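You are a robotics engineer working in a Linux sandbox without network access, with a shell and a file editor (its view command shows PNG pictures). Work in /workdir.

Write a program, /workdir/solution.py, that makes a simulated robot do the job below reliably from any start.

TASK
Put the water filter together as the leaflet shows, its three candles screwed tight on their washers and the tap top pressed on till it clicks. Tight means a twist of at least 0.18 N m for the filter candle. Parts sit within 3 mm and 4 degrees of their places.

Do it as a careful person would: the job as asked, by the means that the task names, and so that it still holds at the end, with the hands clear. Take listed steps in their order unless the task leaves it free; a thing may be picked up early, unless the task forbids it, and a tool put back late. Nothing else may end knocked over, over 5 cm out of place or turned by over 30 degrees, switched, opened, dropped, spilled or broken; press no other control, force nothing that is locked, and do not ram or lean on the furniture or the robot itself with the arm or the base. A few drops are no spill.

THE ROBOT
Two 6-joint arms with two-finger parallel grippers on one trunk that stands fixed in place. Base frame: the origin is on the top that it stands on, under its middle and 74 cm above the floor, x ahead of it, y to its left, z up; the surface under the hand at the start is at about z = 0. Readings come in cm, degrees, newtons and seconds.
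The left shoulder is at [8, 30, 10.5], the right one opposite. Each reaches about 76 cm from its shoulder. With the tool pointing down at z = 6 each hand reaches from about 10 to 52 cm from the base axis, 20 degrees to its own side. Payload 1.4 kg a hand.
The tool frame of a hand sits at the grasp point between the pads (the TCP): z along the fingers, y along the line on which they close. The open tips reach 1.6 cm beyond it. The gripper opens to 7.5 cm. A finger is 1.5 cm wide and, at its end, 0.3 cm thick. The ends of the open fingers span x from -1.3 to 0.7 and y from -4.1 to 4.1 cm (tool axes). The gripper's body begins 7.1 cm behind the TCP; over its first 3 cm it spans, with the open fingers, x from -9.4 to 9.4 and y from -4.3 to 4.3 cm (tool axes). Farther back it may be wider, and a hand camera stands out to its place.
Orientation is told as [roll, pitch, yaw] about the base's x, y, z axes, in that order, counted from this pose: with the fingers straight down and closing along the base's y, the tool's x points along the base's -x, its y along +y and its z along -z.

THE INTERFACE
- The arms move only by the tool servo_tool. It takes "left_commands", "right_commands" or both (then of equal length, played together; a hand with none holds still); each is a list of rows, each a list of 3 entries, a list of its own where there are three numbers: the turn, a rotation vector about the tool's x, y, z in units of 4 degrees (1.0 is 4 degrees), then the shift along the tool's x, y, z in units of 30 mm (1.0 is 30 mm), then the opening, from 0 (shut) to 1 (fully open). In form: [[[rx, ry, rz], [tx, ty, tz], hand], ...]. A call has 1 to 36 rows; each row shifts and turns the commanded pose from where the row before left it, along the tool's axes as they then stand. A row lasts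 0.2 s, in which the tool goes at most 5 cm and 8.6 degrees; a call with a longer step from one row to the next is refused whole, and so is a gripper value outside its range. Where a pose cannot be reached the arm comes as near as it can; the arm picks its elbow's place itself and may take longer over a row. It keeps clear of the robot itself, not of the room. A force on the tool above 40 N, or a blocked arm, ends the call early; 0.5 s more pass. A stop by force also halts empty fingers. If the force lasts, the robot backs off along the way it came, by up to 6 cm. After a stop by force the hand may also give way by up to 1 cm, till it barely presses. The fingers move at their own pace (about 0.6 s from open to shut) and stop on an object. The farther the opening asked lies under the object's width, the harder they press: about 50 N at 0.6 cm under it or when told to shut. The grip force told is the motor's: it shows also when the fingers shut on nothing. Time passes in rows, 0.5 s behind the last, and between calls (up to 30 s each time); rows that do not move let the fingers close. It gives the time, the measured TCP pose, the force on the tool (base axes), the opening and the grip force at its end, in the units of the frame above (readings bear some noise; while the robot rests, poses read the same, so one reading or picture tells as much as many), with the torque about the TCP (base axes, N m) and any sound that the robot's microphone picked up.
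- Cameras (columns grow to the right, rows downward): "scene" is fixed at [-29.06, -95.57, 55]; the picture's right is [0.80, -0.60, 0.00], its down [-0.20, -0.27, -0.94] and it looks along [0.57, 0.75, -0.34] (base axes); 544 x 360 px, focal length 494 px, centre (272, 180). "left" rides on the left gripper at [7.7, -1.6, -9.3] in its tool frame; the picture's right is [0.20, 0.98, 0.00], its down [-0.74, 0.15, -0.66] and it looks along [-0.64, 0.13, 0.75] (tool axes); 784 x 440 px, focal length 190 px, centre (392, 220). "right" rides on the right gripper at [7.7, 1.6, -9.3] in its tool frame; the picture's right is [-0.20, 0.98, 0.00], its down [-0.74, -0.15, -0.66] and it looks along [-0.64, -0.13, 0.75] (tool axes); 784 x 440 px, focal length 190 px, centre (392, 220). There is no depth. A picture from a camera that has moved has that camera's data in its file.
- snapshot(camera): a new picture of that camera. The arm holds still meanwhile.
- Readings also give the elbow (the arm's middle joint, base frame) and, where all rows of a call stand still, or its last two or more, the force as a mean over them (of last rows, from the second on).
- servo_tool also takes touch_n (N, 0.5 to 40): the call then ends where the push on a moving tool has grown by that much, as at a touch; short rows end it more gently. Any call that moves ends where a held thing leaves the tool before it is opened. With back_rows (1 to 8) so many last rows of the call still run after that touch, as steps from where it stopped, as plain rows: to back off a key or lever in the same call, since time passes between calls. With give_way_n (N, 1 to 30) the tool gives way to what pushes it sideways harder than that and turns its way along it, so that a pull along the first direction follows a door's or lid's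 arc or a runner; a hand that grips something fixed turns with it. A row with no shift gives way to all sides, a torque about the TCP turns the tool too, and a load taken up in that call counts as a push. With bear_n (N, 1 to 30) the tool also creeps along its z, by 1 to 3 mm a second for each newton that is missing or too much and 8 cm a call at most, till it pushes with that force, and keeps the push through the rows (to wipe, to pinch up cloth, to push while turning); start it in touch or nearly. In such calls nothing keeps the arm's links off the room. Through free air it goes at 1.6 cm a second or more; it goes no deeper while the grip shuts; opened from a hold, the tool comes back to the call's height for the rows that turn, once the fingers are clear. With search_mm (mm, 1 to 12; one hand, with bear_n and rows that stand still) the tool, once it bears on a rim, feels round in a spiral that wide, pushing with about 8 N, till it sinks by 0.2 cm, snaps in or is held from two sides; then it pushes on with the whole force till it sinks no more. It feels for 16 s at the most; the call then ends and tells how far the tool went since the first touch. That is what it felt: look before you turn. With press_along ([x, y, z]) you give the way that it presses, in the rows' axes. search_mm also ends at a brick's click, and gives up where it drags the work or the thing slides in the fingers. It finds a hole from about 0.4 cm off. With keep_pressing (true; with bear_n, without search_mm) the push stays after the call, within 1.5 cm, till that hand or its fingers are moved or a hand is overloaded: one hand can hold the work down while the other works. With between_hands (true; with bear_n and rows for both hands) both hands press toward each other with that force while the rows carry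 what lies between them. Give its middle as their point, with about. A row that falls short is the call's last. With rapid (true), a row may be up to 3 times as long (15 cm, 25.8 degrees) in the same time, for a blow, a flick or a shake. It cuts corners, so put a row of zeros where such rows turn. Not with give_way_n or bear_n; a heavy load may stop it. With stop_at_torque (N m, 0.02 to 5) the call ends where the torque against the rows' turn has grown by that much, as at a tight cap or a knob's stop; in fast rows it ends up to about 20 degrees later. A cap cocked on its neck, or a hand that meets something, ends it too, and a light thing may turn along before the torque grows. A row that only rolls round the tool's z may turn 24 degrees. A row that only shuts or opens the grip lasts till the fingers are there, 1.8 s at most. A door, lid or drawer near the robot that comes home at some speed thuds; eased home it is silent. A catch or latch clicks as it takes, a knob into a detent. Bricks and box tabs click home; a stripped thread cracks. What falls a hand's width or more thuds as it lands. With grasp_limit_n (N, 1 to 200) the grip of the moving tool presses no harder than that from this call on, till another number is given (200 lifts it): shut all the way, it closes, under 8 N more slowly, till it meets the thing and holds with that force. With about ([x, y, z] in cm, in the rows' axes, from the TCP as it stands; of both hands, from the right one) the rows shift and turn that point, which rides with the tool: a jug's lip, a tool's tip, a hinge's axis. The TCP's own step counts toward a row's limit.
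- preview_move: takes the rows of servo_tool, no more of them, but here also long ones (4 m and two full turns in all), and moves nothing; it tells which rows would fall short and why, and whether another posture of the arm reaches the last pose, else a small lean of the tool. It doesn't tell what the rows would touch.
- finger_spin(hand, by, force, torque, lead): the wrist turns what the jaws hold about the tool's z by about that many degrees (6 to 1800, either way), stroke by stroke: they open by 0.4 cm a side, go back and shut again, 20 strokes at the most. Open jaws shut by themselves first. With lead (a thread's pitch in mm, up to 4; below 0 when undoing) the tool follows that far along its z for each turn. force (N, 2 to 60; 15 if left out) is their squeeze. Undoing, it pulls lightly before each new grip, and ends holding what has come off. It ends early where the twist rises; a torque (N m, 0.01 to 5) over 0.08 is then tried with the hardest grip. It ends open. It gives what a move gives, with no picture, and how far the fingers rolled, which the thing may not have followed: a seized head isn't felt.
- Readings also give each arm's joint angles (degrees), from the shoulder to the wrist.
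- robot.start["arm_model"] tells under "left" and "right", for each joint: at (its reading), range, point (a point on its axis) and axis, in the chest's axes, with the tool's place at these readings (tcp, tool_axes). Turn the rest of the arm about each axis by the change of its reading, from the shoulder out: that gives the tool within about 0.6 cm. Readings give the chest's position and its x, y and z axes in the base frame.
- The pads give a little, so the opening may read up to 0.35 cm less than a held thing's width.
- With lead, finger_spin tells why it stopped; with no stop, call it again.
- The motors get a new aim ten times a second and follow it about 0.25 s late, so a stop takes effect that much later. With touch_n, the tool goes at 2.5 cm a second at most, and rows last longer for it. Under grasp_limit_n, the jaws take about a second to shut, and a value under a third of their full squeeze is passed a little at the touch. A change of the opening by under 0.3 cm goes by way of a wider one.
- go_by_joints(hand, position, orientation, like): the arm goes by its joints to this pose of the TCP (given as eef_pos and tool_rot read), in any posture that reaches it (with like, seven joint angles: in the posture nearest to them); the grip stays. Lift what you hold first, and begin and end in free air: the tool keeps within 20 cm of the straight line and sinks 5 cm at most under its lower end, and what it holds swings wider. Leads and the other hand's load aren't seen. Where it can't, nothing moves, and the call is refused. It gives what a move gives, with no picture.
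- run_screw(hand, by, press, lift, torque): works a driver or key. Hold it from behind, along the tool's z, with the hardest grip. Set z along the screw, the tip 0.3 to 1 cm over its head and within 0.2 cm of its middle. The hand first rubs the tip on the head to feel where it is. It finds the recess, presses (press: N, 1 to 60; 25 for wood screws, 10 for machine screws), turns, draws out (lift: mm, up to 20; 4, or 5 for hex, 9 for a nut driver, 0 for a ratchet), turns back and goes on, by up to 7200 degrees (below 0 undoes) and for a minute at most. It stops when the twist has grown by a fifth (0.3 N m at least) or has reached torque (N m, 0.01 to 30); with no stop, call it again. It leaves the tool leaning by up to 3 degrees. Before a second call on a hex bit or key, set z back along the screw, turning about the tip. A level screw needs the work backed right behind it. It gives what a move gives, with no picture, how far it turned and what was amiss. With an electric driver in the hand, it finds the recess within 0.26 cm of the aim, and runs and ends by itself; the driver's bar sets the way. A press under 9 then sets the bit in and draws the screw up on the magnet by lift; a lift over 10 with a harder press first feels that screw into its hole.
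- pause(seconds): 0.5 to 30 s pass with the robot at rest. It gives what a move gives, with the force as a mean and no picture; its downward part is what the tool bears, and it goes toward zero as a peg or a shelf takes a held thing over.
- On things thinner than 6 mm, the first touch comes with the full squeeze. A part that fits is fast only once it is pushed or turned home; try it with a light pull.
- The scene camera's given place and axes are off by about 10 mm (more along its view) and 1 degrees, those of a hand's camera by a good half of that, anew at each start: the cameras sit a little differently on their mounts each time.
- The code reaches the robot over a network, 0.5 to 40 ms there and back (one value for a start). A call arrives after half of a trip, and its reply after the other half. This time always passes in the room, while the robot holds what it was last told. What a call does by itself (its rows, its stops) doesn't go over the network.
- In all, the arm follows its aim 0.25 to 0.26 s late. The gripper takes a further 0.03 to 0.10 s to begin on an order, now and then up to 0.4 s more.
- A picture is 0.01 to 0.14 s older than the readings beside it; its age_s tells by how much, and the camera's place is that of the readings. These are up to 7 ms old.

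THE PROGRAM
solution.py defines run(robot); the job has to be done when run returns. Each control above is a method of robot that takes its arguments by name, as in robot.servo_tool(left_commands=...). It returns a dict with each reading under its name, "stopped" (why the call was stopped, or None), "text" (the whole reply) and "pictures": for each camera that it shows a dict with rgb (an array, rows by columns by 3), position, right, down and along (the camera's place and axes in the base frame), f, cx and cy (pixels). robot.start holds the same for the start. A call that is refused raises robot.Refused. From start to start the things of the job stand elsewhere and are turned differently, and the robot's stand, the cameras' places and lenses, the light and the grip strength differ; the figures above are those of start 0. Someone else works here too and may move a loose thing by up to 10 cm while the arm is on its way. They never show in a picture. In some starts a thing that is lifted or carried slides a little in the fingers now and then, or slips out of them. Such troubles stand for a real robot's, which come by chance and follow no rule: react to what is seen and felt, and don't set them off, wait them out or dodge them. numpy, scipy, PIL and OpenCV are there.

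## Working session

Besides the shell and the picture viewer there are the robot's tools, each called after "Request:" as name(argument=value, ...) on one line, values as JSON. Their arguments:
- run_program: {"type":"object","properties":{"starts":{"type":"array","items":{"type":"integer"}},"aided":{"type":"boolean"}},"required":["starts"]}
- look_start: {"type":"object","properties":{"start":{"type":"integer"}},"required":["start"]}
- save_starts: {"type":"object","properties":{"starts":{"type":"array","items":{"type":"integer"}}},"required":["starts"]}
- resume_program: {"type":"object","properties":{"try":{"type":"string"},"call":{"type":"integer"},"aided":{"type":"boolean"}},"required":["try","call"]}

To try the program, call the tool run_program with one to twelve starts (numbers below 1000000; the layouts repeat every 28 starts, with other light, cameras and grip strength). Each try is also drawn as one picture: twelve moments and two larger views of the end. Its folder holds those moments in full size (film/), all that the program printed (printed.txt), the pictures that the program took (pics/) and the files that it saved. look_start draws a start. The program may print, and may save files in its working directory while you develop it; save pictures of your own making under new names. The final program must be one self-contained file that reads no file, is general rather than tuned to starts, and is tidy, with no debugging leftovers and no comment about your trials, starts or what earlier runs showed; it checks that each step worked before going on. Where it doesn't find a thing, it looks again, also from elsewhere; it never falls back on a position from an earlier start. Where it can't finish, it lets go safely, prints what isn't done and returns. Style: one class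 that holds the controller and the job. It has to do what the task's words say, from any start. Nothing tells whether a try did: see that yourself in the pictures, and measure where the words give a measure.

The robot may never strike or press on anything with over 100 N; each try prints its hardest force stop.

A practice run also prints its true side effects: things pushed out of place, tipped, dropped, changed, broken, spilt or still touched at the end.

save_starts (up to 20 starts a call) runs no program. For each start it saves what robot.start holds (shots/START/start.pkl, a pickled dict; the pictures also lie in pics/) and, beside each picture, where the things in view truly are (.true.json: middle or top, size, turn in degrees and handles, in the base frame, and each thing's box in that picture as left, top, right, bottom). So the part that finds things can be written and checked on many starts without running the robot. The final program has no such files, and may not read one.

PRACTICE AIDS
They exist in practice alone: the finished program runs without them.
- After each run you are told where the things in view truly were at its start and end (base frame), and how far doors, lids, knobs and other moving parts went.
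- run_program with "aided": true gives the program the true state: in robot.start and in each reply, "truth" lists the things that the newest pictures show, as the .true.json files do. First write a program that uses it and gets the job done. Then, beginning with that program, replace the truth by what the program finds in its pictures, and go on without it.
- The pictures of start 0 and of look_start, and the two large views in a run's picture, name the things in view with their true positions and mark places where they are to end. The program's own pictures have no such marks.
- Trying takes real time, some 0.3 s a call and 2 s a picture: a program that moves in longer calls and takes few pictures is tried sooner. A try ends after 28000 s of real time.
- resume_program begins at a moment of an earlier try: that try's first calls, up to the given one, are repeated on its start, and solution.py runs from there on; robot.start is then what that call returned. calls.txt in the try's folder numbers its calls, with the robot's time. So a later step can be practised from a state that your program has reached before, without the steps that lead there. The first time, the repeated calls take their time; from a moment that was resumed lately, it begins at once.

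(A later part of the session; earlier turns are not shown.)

Request:
run_program(starts=[148,149,150,151,152,153,154,155,156,157,158,159])

```text
start 148: the program ran to its end; ended at 927 s after 571 calls; force stops 0; side effects: none; picture: runs/061_start148/film.png
truly, at the start (base frame, cm): water filter base middle [40.0, 2.8, 8.8], turned -90.0 degrees; tap seal middle [8.8, 1.5, 1.3], turned -38.0 degrees; candle deck middle [32.9, 34.5, 2.1], turned -90.0 degrees; sealing washer middle [7.9, -10.1, 0.4], turned 63.0 degrees; sealing washer middle [21.9, -8.3, 0.4], turned -8.0 degrees; upper tank middle [55.6, 29.2, 5.6], turned -71.0 degrees; filter lid middle [30.5, -25.5, 1.4], turned -90.0 degrees; strainer cup middle [49.7, -12.8, 1.4], turned -89.0 degrees; filler cap middle [48.5, -26.8, 1.5], turned -72.0 degrees; tap top middle [8.4, -3.7, 1.6], turned 149.0 degrees; filter candle middle [22.8, 16.6, 4.2], turned -4.0 degrees; filter candle middle [15.5, 23.0, 4.2], turned -152.0 degrees; filter candle middle [18.5, -0.4, 4.2], turned 62.0 degrees; idli mould middle [46.5, -42.3, 2.1], turned -110.0 degrees; idli mould middle [30.0, -43.3, 2.1], turned -55.0 degrees; water filter leaflet middle [66.9, -15.0, 13.3], turned -90.0 degrees
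truly, at the end (base frame, cm): water filter base middle [39.8, 3.7, 8.8], turned -98.0 degrees; candle deck middle [42.5, 3.3, 17.4], turned -99.0 degrees; sealing washer middle [44.2, 6.8, 16.8], turned -165.0 degrees; upper tank middle [41.6, 3.4, 22.0], turned -93.0 degrees; filter lid middle [41.7, 3.4, 28.3], turned -64.0 degrees; strainer cup middle [41.6, 3.4, 29.3], turned -80.0 degrees; filler cap middle [41.6, 3.4, 31.5], turned -31.0 degrees; tap top middle [29.5, 5.1, 8.7], turned 31.0 degrees; filter candle middle [37.4, 4.0, 21.4], turned -64.0 degrees; filter candle middle [44.2, 6.7, 21.4], turned 145.0 degrees; filter candle middle [43.1, -0.5, 21.4], turned 69.0 degrees; idli mould middle [30.0, -43.3, 2.1], turned -55.0 degrees; idli mould middle [27.9, -59.0, 2.1], turned -90.0 degrees; idli mould middle [46.5, -42.3, 2.1], turned -110.0 degrees; steamer hood middle [51.0, -60.0, 8.8], turned -90.0 degrees; post knob middle [23.0, -72.0, 1.1], turned -90.0 degrees
The water filter is put together; its candles are tight at 0.48, 0.30, 0.37 N m.

start 149: the program ran to its end; ended at 845 s after 550 calls; force stops 0; side effects: none; picture: runs/061_start149/film.png
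truly, at the start (base frame, cm): water filter base middle [40.8, 2.8, 8.8], turned -94.0 degrees; tap seal middle [24.8, -0.5, 1.3], turned 14.0 degrees; candle deck middle [25.9, 34.6, 2.1], turned -165.0 degrees; sealing washer middle [35.9, -15.1, 0.4], turned 28.0 degrees; sealing washer middle [22.6, -7.8, 0.4], turned -140.0 degrees; upper tank middle [56.5, 29.5, 5.6], turned -162.0 degrees; filter lid middle [21.7, -24.0, 1.4], turned -94.0 degrees; strainer cup middle [50.0, -14.7, 1.4], turned -94.0 degrees; filler cap middle [46.7, -25.3, 1.5], turned 176.0 degrees; filter candle middle [41.6, 21.5, 4.2], turned -97.0 degrees; filter candle middle [15.8, 15.6, 4.2], turned -49.0 degrees; idli mould middle [46.5, -42.3, 2.1], turned -110.0 degrees; idli mould middle [30.0, -43.3, 2.1], turned -55.0 degrees; water filter leaflet middle [66.9, -15.0, 13.3], turned -90.0 degrees; steamer hood middle [51.0, -60.0, 8.8], turned -90.0 degrees; idli mould middle [27.9, -59.0, 2.1], turned -90.0 degrees
truly, at the end (base frame, cm): water filter base middle [40.6, 3.8, 8.8], turned -103.0 degrees; candle deck middle [41.8, 2.7, 17.4], turned 137.0 degrees; upper tank middle [42.4, 3.4, 22.0], turned 154.0 degrees; filter lid middle [42.4, 3.4, 28.3], turned -54.0 degrees; filler cap middle [42.4, 3.3, 31.5], turned -150.0 degrees; tap top middle [30.5, 6.1, 8.7], turned 148.0 degrees; filter candle middle [38.3, 4.3, 21.4], turned -145.0 degrees; filter candle middle [45.3, 6.4, 21.4], turned -136.0 degrees; filter candle middle [43.6, -0.7, 21.4], turned -113.0 degrees; idli mould middle [30.0, -43.3, 2.1], turned -55.0 degrees; idli mould middle [27.9, -59.0, 2.1], turned -90.0 degrees; idli mould middle [46.5, -42.3, 2.1], turned -110.0 degrees; steamer hood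 middle [51.0, -60.0, 8.8], turned -90.0 degrees
The water filter is put together; its candles are tight at 0.46, 0.38, 0.31 N m.

start 150: the program ran to its end; ended at 874 s after 568 calls; force stops 0; side effects: none; picture: runs/061_start150/film.png
truly, at the start (base frame, cm): water filter base middle [39.7, 0.0, 8.8], turned -90.0 degrees; tap seal middle [54.1, -2.8, 1.3], turned 34.0 degrees; candle deck middle [34.4, 30.2, 2.1], turned -94.0 degrees; sealing washer middle [14.7, -16.2, 0.4], turned 106.0 degrees; sealing washer middle [10.9, 4.4, 0.4], turned 38.0 degrees; sealing washer middle [22.9, -8.2, 0.4], turned 80.0 degrees; upper tank middle [65.2, 14.5, 5.6], turned -9.0 degrees; filter lid middle [31.3, -30.5, 1.4], turned -90.0 degrees; strainer cup middle [47.4, -17.8, 1.4], turned -57.0 degrees; filler cap middle [48.1, -30.8, 1.5], turned -104.0 degrees; tap top middle [37.9, -17.5, 1.6], turned -79.0 degrees; filter candle middle [21.1, 5.8, 4.2], turned -50.0 degrees; filter candle middle [44.8, 15.6, 4.2], turned 166.0 degrees; filter candle middle [25.3, 14.0, 4.2], turned -65.0 degrees; idli mould middle [46.5, -47.3, 2.1], turned -110.0 degrees; idli mould middle [30.0, -48.3, 2.1], turned -55.0 degrees
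truly, at the end (base frame, cm): water filter base middle [39.5, 0.1, 8.8], turned -91.0 degrees; candle deck middle [42.2, 0.1, 17.4], turned -92.0 degrees; upper tank middle [41.4, 0.1, 22.0], turned -36.0 degrees; filter lid middle [41.5, 0.1, 28.3], turned -60.0 degrees; strainer cup middle [41.5, 0.1, 29.3], turned -28.0 degrees; filler cap middle [41.5, 0.1, 31.5], turned -64.0 degrees; tap top middle [29.1, 0.4, 8.7], turned -89.0 degrees; filter candle middle [37.1, 0.2, 21.4], turned -18.0 degrees; filter candle middle [43.6, 3.7, 21.4], turned -34.0 degrees; idli mould middle [30.0, -48.3, 2.1], turned -55.0 degrees; idli mould middle [27.9, -64.0, 2.1], turned -90.0 degrees; idli mould middle [46.5, -47.3, 2.1], turned -110.0 degrees
Setback: the lid has slipped out of the fingers.
The water filter is put together; its candles are tight at 0.30, 0.30, 0.30 N m.

start 151: the program ran to its end; ended at 882 s after 572 calls; force stops 0; side effects: none; picture: runs/061_start151/film.png
truly, at the start (base frame, cm): water filter base middle [39.7, 0.0, 8.8], turned -90.0 degrees; tap seal middle [54.3, -5.6, 1.3], turned -13.0 degrees; candle deck middle [24.1, 29.1, 2.1], turned 168.0 degrees; sealing washer middle [42.4, -15.6, 0.4], turned -150.0 degrees; sealing washer middle [15.5, -25.6, 0.4], turned 11.0 degrees; upper tank middle [53.6, 24.3, 5.6], turned -179.0 degrees; filter lid middle [32.4, -29.0, 1.4], turned -96.0 degrees; strainer cup middle [51.3, -17.7, 1.4], turned -88.0 degrees; filler cap middle [49.4, -30.2, 1.5], turned -122.0 degrees; tap top middle [18.9, -6.7, 1.6], turned -58.0 degrees; filter candle middle [39.4, 18.7, 4.2], turned 165.0 degrees; filter candle middle [21.7, 1.3, 4.2], turned 166.0 degrees;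 idli mould middle [46.5, -47.3, 2.1], turned -110.0 degrees; idli mould middle [30.0, -48.3, 2.1], turned -55.0 degrees; water filter leaflet middle [66.9, -20.0, 13.3], turned -90.0 degrees; steamer hood middle [51.0, -65.0, 8.8], turned -90.0 degrees
truly, at the end (base frame, cm): water filter base middle [39.0, 0.9, 8.8], turned -100.0 degrees; candle deck middle [40.4, 1.4, 17.4], turned 19.0 degrees; upper tank middle [40.9, 0.6, 22.0], turned 149.0 degrees; filter lid middle [40.9, 0.6, 28.3], turned -71.0 degrees; strainer cup middle [40.9, 0.6, 29.3], turned -63.0 degrees; filler cap middle [40.9, 0.7, 31.5], turned -82.0 degrees; filter candle middle [42.1, -3.4, 21.4], turned 123.0 degrees; filter candle middle [36.6, 1.3, 21.4], turned 168.0 degrees; filter candle middle [43.5, 3.7, 21.4], turned 0.0 degrees; idli mould middle [30.0, -48.3, 2.1], turned -55.0 degrees; idli mould middle [27.9, -64.0, 2.1], turned -90.0 degrees; idli mould middle [46.5, -47.3, 2.1], turned -110.0 degrees
The water filter is put together; its candles are tight at 0.32, 0.41, 0.34 N m.

start 152: the program ran to its end; ended at 890 s after 610 calls; force stops 0; side effects: none; picture: runs/061_start152/film.png
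truly, at the start (base frame, cm): water filter base middle [41.8, 4.8, 8.8], turned -94.0 degrees; tap seal middle [11.2, -3.1, 1.3], turned 118.0 degrees; candle deck middle [32.6, 33.3, 2.1], turned -86.0 degrees; sealing washer middle [16.0, 25.3, 0.4], turned -86.0 degrees; sealing washer middle [40.9, -11.5, 0.4], turned 49.0 degrees; sealing washer middle [10.3, -14.4, 0.4], turned 96.0 degrees; upper tank middle [55.3, 28.8, 5.6], turned 166.0 degrees; filter lid middle [30.5, -25.5, 1.4], turned -90.0 degrees; strainer cup middle [50.0, -10.9, 1.4], turned -91.0 degrees; filler cap middle [48.3, -23.7, 1.5], turned -7.0 degrees; tap top middle [16.2, -23.0, 1.6], turned 67.0 degrees; filter candle middle [16.0, 17.9, 4.2], turned 155.0 degrees; filter candle middle [20.2, 5.2, 4.2], turned -4.0 degrees; idli mould middle [46.5, -42.3, 2.1], turned -110.0 degrees; idli mould middle [30.0, -43.3, 2.1], turned -55.0 degrees; water filter leaflet middle [66.9, -15.0, 13.3], turned -90.0 degrees
truly, at the end (base frame, cm): water filter base middle [41.5, 5.2, 8.8], turned -96.0 degrees; candle deck middle [44.2, 4.9, 17.4], turned -97.0 degrees; upper tank middle [43.4, 5.0, 22.0], turned 131.0 degrees; filter lid middle [43.3, 5.1, 28.3], turned -57.0 degrees; strainer cup middle [43.3, 5.1, 29.3], turned -79.0 degrees; filler cap middle [43.3, 5.2, 31.5], turned 60.0 degrees; tap top middle [31.2, 6.3, 8.7], turned 112.0 degrees; filter candle middle [45.8, 8.4, 21.4], turned -36.0 degrees; filter candle middle [45.0, 1.2, 21.4], turned 95.0 degrees; filter candle middle [39.2, 5.5, 21.4], turned 6.0 degrees; idli mould middle [30.0, -43.3, 2.1], turned -55.0 degrees; idli mould middle [27.9, -59.0, 2.1], turned -90.0 degrees; idli mould middle [46.5, -42.3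, 2.1], turned -110.0 degrees; steamer hood middle [51.0, -60.0, 8.8], turned -90.0 degrees
Setback: the lid has slipped out of the fingers.
The water filter is put together; its candles are tight at 0.34, 0.29, 0.49 N m.

start 153: the program ran to its end; ended at 823 s after 542 calls; force stops 0; side effects: none; picture: runs/061_start153/film.png
truly, at the start (base frame, cm): water filter base middle [39.7, 15.0, 8.8], turned -90.0 degrees; candle deck middle [26.0, 46.5, 2.1], turned -129.0 degrees; sealing washer middle [23.7, 6.6, 0.4], turned 71.0 degrees; sealing washer middle [34.8, 2.0, 0.4], turned -172.0 degrees; sealing washer middle [32.4, -9.5, 0.4], turned -85.0 degrees; upper tank middle [57.2, 40.2, 5.6], turned 168.0 degrees; filter lid middle [16.5, -12.3, 1.4], turned 97.0 degrees; strainer cup middle [49.5, -1.3, 1.4], turned -71.0 degrees; filler cap middle [44.2, -16.0, 1.5], turned -77.0 degrees; tap top middle [16.0, 2.9, 1.6], turned -49.0 degrees; filter candle middle [16.6, 23.4, 4.2], turned 87.0 degrees; filter candle middle [29.8, 28.6, 4.2], turned -92.0 degrees; filter candle middle [12.4, 13.0, 4.2], turned 60.0 degrees; idli mould middle [46.5, -32.3, 2.1], turned -110.0 degrees; idli mould middle [30.0, -33.3, 2.1], turned -55.0 degrees; steamer hood middle [51.0, -50.0, 8.8], turned -90.0 degrees
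truly, at the end (base frame, cm): water filter base middle [39.3, 15.9, 8.8], turned -99.0 degrees; candle deck middle [40.6, 15.0, 17.4], turned 141.0 degrees; upper tank middle [41.2, 15.6, 22.0], turned 137.0 degrees; filter lid middle [41.2, 15.7, 28.3], turned 153.0 degrees; strainer cup middle [41.2, 15.6, 29.3], turned -110.0 degrees; filler cap middle [41.1, 15.6, 31.5], turned -51.0 degrees; tap top middle [29.1, 17.5, 8.7], turned -23.0 degrees; filter candle middle [37.0, 16.3, 21.4], turned 34.0 degrees; filter candle middle [43.8, 18.9, 21.4], turned 51.0 degrees; idli mould middle [27.9, -49.0, 2.1], turned -90.0 degrees; idli mould middle [30.0, -33.3, 2.1], turned -55.0 degrees; post knob middle [23.0, -62.0, 1.1], turned -90.0 degrees; steamer hood middle [51.0, -50.0, 8.8], turned -90.0 degrees; steamer dish middle [37.5, -66.0, 7.9], turned -90.0 degrees; peg block middle [23.2, -71.0, 0.8], turned -90.0 degrees; idli mould middle [46.5, -32.3, 2.1], turned -110.0 degrees
The water filter is put together; its candles are tight at 0.40, 0.43, 0.32 N m.

start 154: the program ran to its end; ended at 839 s after 555 calls; force stops 0; side effects: none; picture: runs/061_start154/film.png
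truly, at the start (base frame, cm): water filter base middle [40.7, 5.6, 8.8], turned -90.0 degrees; tap seal middle [22.9, -3.1, 1.3], turned 59.0 degrees; candle deck middle [34.7, 36.6, 2.1], turned 6.0 degrees; sealing washer middle [19.4, 12.7, 0.4], turned -138.0 degrees; sealing washer middle [35.1, -8.6, 0.4], turned -86.0 degrees; sealing washer middle [21.0, 3.1, 0.4], turned 159.0 degrees; upper tank middle [63.5, 26.8, 5.6], turned -21.0 degrees; filter lid middle [20.3, -16.7, 1.4], turned 11.0 degrees; strainer cup middle [48.0, -10.3, 1.4], turned 19.0 degrees; filler cap middle [51.1, -22.3, 1.5], turned -1.0 degrees; tap top middle [36.1, -17.1, 1.6], turned 67.0 degrees; filter candle middle [16.0, 33.0, 4.2], turned -21.0 degrees; filter candle middle [8.0, 16.0, 4.2], turned -41.0 degrees; filter candle middle [22.6, 21.4, 4.2], turned -66.0 degrees; idli mould middle [46.5, -37.3, 2.1], turned -110.0 degrees; idli mould middle [30.0, -38.3, 2.1], turned -55.0 degrees
truly, at the end (base frame, cm): water filter base middle [40.5, 6.8, 8.8], turned -102.0 degrees; candle deck middle [43.1, 6.2, 17.4], turned -103.0 degrees; upper tank middle [42.3, 6.4, 22.0], turned -47.0 degrees; filter lid middle [42.4, 6.4, 28.3], turned 68.0 degrees; strainer cup middle [42.4, 6.4, 29.3], turned -12.0 degrees; filler cap middle [42.4, 6.3, 31.5], turned 31.0 degrees; tap top middle [30.4, 9.0, 8.7], turned 89.0 degrees; filter candle middle [38.2, 7.4, 21.4], turned -124.0 degrees; filter candle middle [43.5, 2.4, 21.4], turned -148.0 degrees; filter candle middle [45.1, 9.5, 21.4], turned -127.0 degrees; idli mould middle [30.0, -38.3, 2.1], turned -55.0 degrees; idli mould middle [27.9, -54.0, 2.1], turned -90.0 degrees; steamer hood middle [51.0, -55.0,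 8.8], turned -90.0 degrees; post knob middle [23.0, -67.0, 1.1], turned -90.0 degrees; idli mould middle [46.5, -37.3, 2.1], turned -110.0 degrees
Setback: the right hand was held up.
Setback: the lid is not where it was.
The water filter is put together; its candles are tight at 0.29, 0.33, 0.31 N m.

start 155: the program ran to its end; ended at 860 s after 580 calls; force stops 0; side effects: none; picture: runs/061_start155/film.png
truly, at the start (base frame, cm): water filter base middle [39.7, 5.0, 8.8], turned -90.0 degrees; candle deck middle [33.8, 34.2, 2.1], turned -89.0 degrees; sealing washer middle [36.6, -9.6, 0.4], turned 50.0 degrees; sealing washer middle [13.1, -10.0, 0.4], turned 88.0 degrees; sealing washer middle [27.5, -8.9, 0.4], turned -63.0 degrees; upper tank middle [62.3, 24.4, 5.6], turned -88.0 degrees; filter lid middle [30.5, -25.5, 1.4], turned -90.0 degrees; strainer cup middle [49.1, -12.8, 1.4], turned 88.0 degrees; filler cap middle [48.9, -24.3, 1.5], turned -82.0 degrees; tap top middle [20.8, -5.6, 1.6], turned -61.0 degrees; filter candle middle [19.3, 32.9, 4.2], turned 63.0 degrees; filter candle middle [30.7, 19.2, 4.2], turned 110.0 degrees; filter candle middle [16.7, 8.0, 4.2], turned 66.0 degrees; idli mould middle [46.5, -42.3, 2.1], turned -110.0 degrees; idli mould middle [30.0, -43.3, 2.1], turned -55.0 degrees; water filter leaflet middle [66.9, -15.0, 13.3], turned -90.0 degrees
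truly, at the end (base frame, cm): water filter base middle [39.6, 5.0, 8.8], turned -91.0 degrees; candle deck middle [42.3, 5.0, 17.4], turned -91.0 degrees; upper tank middle [41.5, 4.9, 22.0], turned -110.0 degrees; filter lid middle [41.5, 4.9, 28.3], turned -60.0 degrees; strainer cup middle [41.6, 4.9, 29.3], turned 108.0 degrees; filler cap middle [41.5, 4.9, 31.5], turned -16.0 degrees; tap top middle [29.2, 5.1, 8.7], turned -41.0 degrees; filter candle middle [37.2, 5.1, 21.4], turned -72.0 degrees; filter candle middle [43.6, 8.6, 21.4], turned 123.0 degrees; idli mould middle [30.0, -43.3, 2.1], turned -55.0 degrees; idli mould middle [27.9, -59.0, 2.1], turned -90.0 degrees; idli mould middle [46.5, -42.3, 2.1], turned -110.0 degrees; steamer hood middle [51.0, -60.0, 8.8], turned -90.0 degrees
Setback: the cap needs another grip.
The water filter is put together; its candles are tight at 0.31, 0.30, 0.50 N m.

start 156: the program ran to its end; ended at 865 s after 582 calls; force stops 0; side effects: none; picture: runs/061_start156/film.png
truly, at the start (base frame, cm): water filter base middle [39.7, 35.0, 8.8], turned -90.0 degrees; candle deck middle [34.3, 64.4, 2.1], turned -89.0 degrees; sealing washer middle [19.0, 17.6, 0.4], turned -97.0 degrees; sealing washer middle [15.8, 35.0, 0.4], turned 43.0 degrees; sealing washer middle [18.7, 24.6, 0.4], turned -131.0 degrees; upper tank middle [58.5, 59.1, 5.6], turned 75.0 degrees; filter lid middle [30.5, 4.5, 1.4], turned -90.0 degrees; strainer cup middle [47.6, 18.0, 1.4], turned -82.0 degrees; filler cap middle [47.3, 4.5, 1.5], turned -96.0 degrees; tap top middle [35.0, 19.7, 1.6], turned -158.0 degrees; filter candle middle [13.2, 48.7, 4.2], turned -24.0 degrees; filter candle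 middle [13.6, 57.6, 4.2], turned -36.0 degrees; filter candle middle [21.9, 48.3, 4.2], turned -20.0 degrees; steamer hood middle [51.0, -30.0, 8.8], turned -90.0 degrees; idli mould middle [27.9, -29.0, 2.1], turned -90.0 degrees; steamer dish middle [37.5, -46.0, 7.9], turned -90.0 degrees
truly, at the end (base frame, cm): water filter base middle [38.0, 36.0, 8.8], turned -103.0 degrees; candle deck middle [40.7, 35.4, 17.4], turned -103.0 degrees; upper tank middle [39.9, 35.7, 22.0], turned 50.0 degrees; filter lid middle [39.9, 35.6, 28.3], turned -32.0 degrees; strainer cup middle [39.9, 35.7, 29.3], turned -60.0 degrees; filler cap middle [39.8, 35.7, 31.5], turned -57.0 degrees; filter candle middle [35.7, 36.6, 21.4], turned -126.0 degrees; filter candle middle [42.7, 38.7, 21.4], turned -127.0 degrees; idli mould middle [27.9, -29.0, 2.1], turned -90.0 degrees; steamer dish middle [37.5, -46.0, 7.9], turned -90.0 degrees; idli middle [26.2, -63.7, 1.5], turned -90.0 degrees; idli middle [34.0, -63.7, 1.5], turned -90.0 degrees; steamer hood middle [51.0, -30.0, 8.8], turned -90.0 degrees
The water filter is put together; its candles are tight at 0.47, 0.35, 0.43 N m.

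start 157: the program ran to its end; ended at 926 s after 617 calls; force stops 0; side effects: none; picture: runs/061_start157/film.png
truly, at the start (base frame, cm): water filter base middle [37.7, 34.6, 8.8], turned -90.0 degrees; tap seal middle [18.9, 30.0, 1.3], turned 68.0 degrees; candle deck middle [33.8, 63.7, 2.1], turned -97.0 degrees; sealing washer middle [33.0, 12.8, 0.4], turned 34.0 degrees; sealing washer middle [14.9, 24.8, 0.4], turned -93.0 degrees; sealing washer middle [33.0, 20.3, 0.4], turned 137.0 degrees; upper tank middle [64.2, 52.7, 5.6], turned 162.0 degrees; filter lid middle [19.9, 6.5, 1.4], turned 90.0 degrees; strainer cup middle [44.6, 16.8, 1.4], turned 81.0 degrees; filler cap middle [49.5, 3.5, 1.5], turned 100.0 degrees; tap top middle [40.5, 3.8, 1.6], turned -69.0 degrees; filter candle middle [32.9, 48.5, 4.2], turned -23.0 degrees; filter candle middle [13.0, 50.1, 4.2], turned -14.0 degrees; steamer hood middle [51.6, -30.0, 8.8], turned -90.0 degrees; idli mould middle [27.9, -29.0, 2.1], turned -90.0 degrees; steamer dish middle [37.5, -46.0, 7.9], turned -90.0 degrees
truly, at the end (base frame, cm): water filter base middle [37.1, 35.1, 8.8], turned -99.0 degrees; candle deck middle [39.7, 34.6, 17.4], turned -99.0 degrees; upper tank middle [38.9, 34.8, 22.0], turned 156.0 degrees; filter lid middle [39.0, 34.8, 28.3], turned 157.0 degrees; strainer cup middle [39.0, 34.8, 29.3], turned 99.0 degrees; filler cap middle [39.0, 34.8, 31.5], turned 141.0 degrees; tap top middle [26.8, 36.6, 8.7], turned -69.0 degrees; filter candle middle [40.4, 30.9, 21.4], turned -43.0 degrees; filter candle middle [41.5, 38.0, 21.4], turned -121.0 degrees; filter candle middle [34.7, 35.5, 21.4], turned -145.0 degrees; idli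 mould middle [27.9, -29.0, 2.1], turned -90.0 degrees; steamer dish middle [37.5, -46.0, 7.9], turned -90.0 degrees; idli middle [26.2, -63.7, 1.5], turned -90.0 degrees; steamer hood middle [51.6, -30.0, 8.8], turned -90.0 degrees; idli middle [34.0, -63.7, 1.5], turned -90.0 degrees; idli middle [41.8, -63.7, 1.5], turned -90.0 degrees
Setback: the washer is not where it was.
The water filter is put together; its candles are tight at 0.35, 0.34, 0.36 N m.

start 158: the program ran to its end; ended at 917 s after 580 calls; force stops 0; side effects: none; picture: runs/061_start158/film.png
truly, at the start (base frame, cm): water filter base middle [38.1, 19.1, 8.8], turned -88.0 degrees; candle deck middle [26.8, 45.9, 2.1], turned -96.0 degrees; sealing washer middle [20.1, 0.3, 0.4], turned 7.0 degrees; sealing washer middle [5.1, 7.3, 0.4], turned 102.0 degrees; sealing washer middle [12.2, -0.4, 0.4], turned 178.0 degrees; upper tank middle [52.1, 44.0, 5.6], turned -91.0 degrees; filter lid middle [27.4, -12.2, 1.4], turned -88.0 degrees; strainer cup middle [42.1, 2.8, 1.4], turned -12.0 degrees; filler cap middle [43.1, -13.6, 1.5], turned -153.0 degrees; tap top middle [19.9, 13.2, 1.6], turned -65.0 degrees; filter candle middle [20.4, 21.6, 4.2], turned 0.0 degrees; filter candle middle [12.1, 19.4, 4.2], turned -144.0 degrees; filter candle middle [18.3, 30.7, 4.2], turned -41.0 degrees; idli mould middle [41.5, -32.3, 2.1], turned -110.0 degrees; idli mould middle [25.0, -33.3, 2.1], turned -55.0 degrees; steamer hood middle [46.0, -50.0, 8.8], turned -90.0 degrees
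truly, at the end (base frame, cm): water filter base middle [37.3, 19.9, 8.8], turned -99.0 degrees; candle deck middle [38.6, 19.0, 17.4], turned 141.0 degrees; upper tank middle [39.2, 19.7, 22.0], turned -133.0 degrees; filter lid middle [39.2, 19.7, 28.3], turned -38.0 degrees; strainer cup middle [39.2, 19.7, 29.3], turned -7.0 degrees; filler cap middle [39.1, 19.7, 31.5], turned -124.0 degrees; tap top middle [27.1, 21.5, 8.7], turned -79.0 degrees; filter candle middle [40.6, 15.7, 21.4], turned -59.0 degrees; filter candle middle [41.8, 22.9, 21.4], turned -177.0 degrees; filter candle middle [35.0, 20.3, 21.4], turned -100.0 degrees; idli mould middle [25.0, -33.3, 2.1], turned -55.0 degrees; steamer hood middle [46.0, -50.0, 8.8], turned -90.0 degrees; idli mould middle [41.5, -32.3, 2.1], turned -110.0 degrees; steamer dish middle [32.5, -66.0, 7.9], turned -90.0 degrees; peg block middle [18.2, -71.0, 0.8], turned -90.0 degrees
The water filter is put together; its candles are tight at 0.33, 0.44, 0.36 N m.

start 159: the program ran to its end; ended at 805 s after 528 calls; force stops 0; side effects: none; picture: runs/061_start159/film.png
truly, at the start (base frame, cm): water filter base middle [42.8, 24.6, 8.8], turned -91.0 degrees; tap seal middle [18.6, 28.0, 1.3], turned -104.0 degrees; candle deck middle [32.9, 54.5, 2.1], turned -90.0 degrees; sealing washer middle [35.7, 39.1, 0.4], turned -130.0 degrees; sealing washer middle [14.1, 5.9, 0.4], turned 69.0 degrees; sealing washer middle [23.7, 13.8, 0.4], turned -173.0 degrees; upper tank middle [56.4, 48.3, 5.6], turned -64.0 degrees; filter lid middle [30.7, -0.8, 1.4], turned -90.0 degrees; strainer cup middle [49.0, 7.9, 1.4], turned -88.0 degrees; filler cap middle [50.2, -3.9, 1.5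], turned -91.0 degrees; tap top middle [32.6, 10.8, 1.6], turned -76.0 degrees; filter candle middle [26.6, 23.8, 4.2], turned 79.0 degrees; filter candle middle [17.6, 45.9, 4.2], turned 99.0 degrees; filter candle middle [16.0, 18.2, 4.2], turned -49.0 degrees; idli mould middle [46.5, -22.3, 2.1], turned -110.0 degrees; steamer hood middle [51.0, -40.0, 8.8], turned -90.0 degrees
truly, at the end (base frame, cm): water filter base middle [42.2, 25.2, 8.8], turned -95.0 degrees; candle deck middle [44.9, 24.9, 17.4], turned -96.0 degrees; upper tank middle [44.1, 25.0, 22.0], turned -87.0 degrees; filter lid middle [44.1, 25.0, 28.3], turned -46.0 degrees; strainer cup middle [44.1, 25.0, 29.3], turned -74.0 degrees; filler cap middle [44.1, 25.1, 31.5], turned -56.0 degrees; tap top middle [31.9, 26.2, 8.7], turned -71.0 degrees; filter candle middle [46.5, 28.4, 21.4], turned 20.0 degrees; filter candle middle [39.9, 25.5, 21.4], turned -57.0 degrees; idli mould middle [27.9, -39.0, 2.1], turned -90.0 degrees; steamer hood middle [51.0, -40.0, 8.8], turned -90.0 degrees; steamer dish middle [37.5, -56.0, 7.9], turned -90.0 degrees; idli mould middle [30.0, -23.3, 2.1], turned -55.0 degrees
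The water filter is put together; its candles are tight at 0.38, 0.33, 0.34 N m.
```

View /workdir/runs/061_start152/film.png

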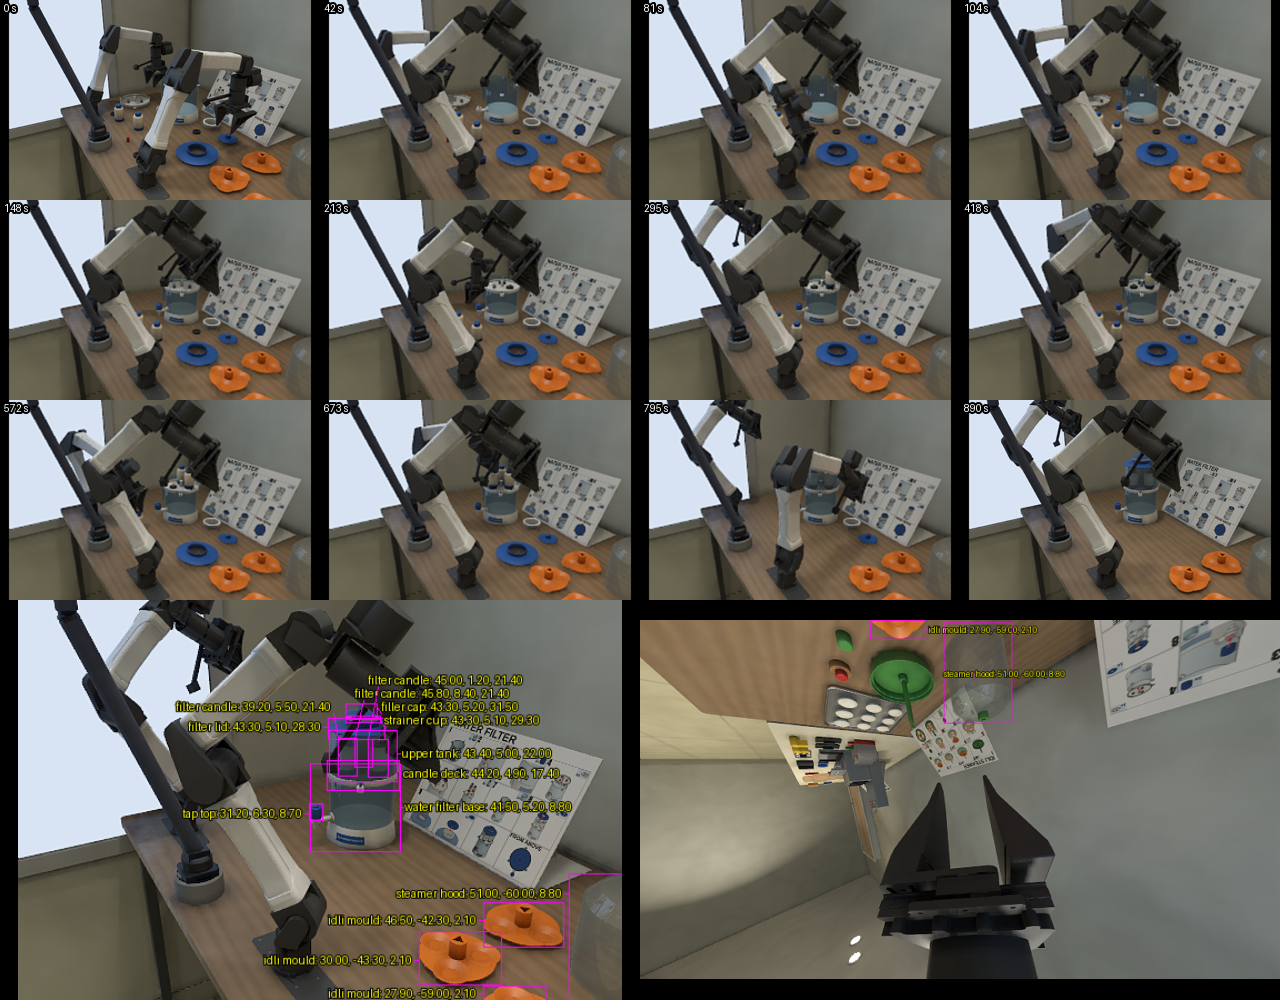

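```bash
cd /workdir && sed -n 1,40p solution.py && grep -n -i -E "open\(|truth|pickle|debug|trial |start [0-9]|earlier run|todo|imwrite" solution.py; python3 - <<'EOF'
import ast,re
s=open('solution.py').read();t=ast.parse(s)
names=[n.name for n in ast.walk(t) if isinstance(n,(ast.FunctionDef,ast.ClassDef))]
names+=[x.id for n in t.body if isinstance(n,ast.Assign) for x in ast.walk(n.targets[0]) if isinstance(x,ast.Name)]
names+=[a.asname or a.name for n in t.body if isinstance(n,(ast.Import,ast.ImportFrom)) for a in n.names]
print('unused:',[n for n in names if len(re.findall(r'\b'+n+r'\b',s))<2])
print([n.name for n in t.body if isinstance(n,ast.ClassDef)])
EOF
```

```text
"""Puts a candle water filter together with two arms, in the order of its leaflet.

The hand cameras match the outlines of the parts. One Kalman filter turns these
matches into the poses of the parts and the errors of the arms and cameras.
Lengths are in cm, poses are 4 x 4 matrices, angles are in degrees unless they
belong to a small motion (a shift and a rotation vector in radians).
"""
from types import SimpleNamespace as Record

import cv2
import numpy as np
from numpy.linalg import inv, norm, solve
from scipy.ndimage import distance_transform_edt
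from scipy.sparse.csgraph import dijkstra
from scipy.spatial.transform import Rotation

DEG = np.pi / 180


# ---------------------------------------------------------------- geometry

def turn(axis, degrees):
    """Pose(s) turned about x, y or z (axis 0, 1 or 2)."""
    a, i, j = np.radians(degrees), (axis + 1) % 3, (axis + 2) % 3
    T = np.zeros(np.shape(a) + (4, 4)) + np.eye(4)
    T[..., i, i] = T[..., j, j] = np.cos(a)
    T[..., j, i], T[..., i, j] = np.sin(a), -np.sin(a)
    return T


def shift(x, y, z):
    T = np.zeros(np.broadcast(x, y, z).shape + (4, 4)) + np.eye(4)
    T[..., 0, 3], T[..., 1, 3], T[..., 2, 3] = x, y, z
    return T


def as_pose(motion):
    T = shift(*motion[:3])
    T[:3, :3] = Rotation.from_rotvec(motion[3:]).as_matrix()
    return T
579:    """How much of each expected jump the picture shows at each of that edge's trial pixels."""
unused: ['run']
['Setback', 'FilterAssembly']
```

```bash
cd /workdir; cmp solution.py /tmp/final_v5.py && echo same; wc -l solution.py; ls runs | tail -15
```

```text
same
2174 solution.py
060_start700
060_start706
060_start715
061_start148
061_start149
061_start150
061_start151
061_start152
061_start153
061_start154
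061_start155
061_start156
061_start157
061_start158
061_start159
```

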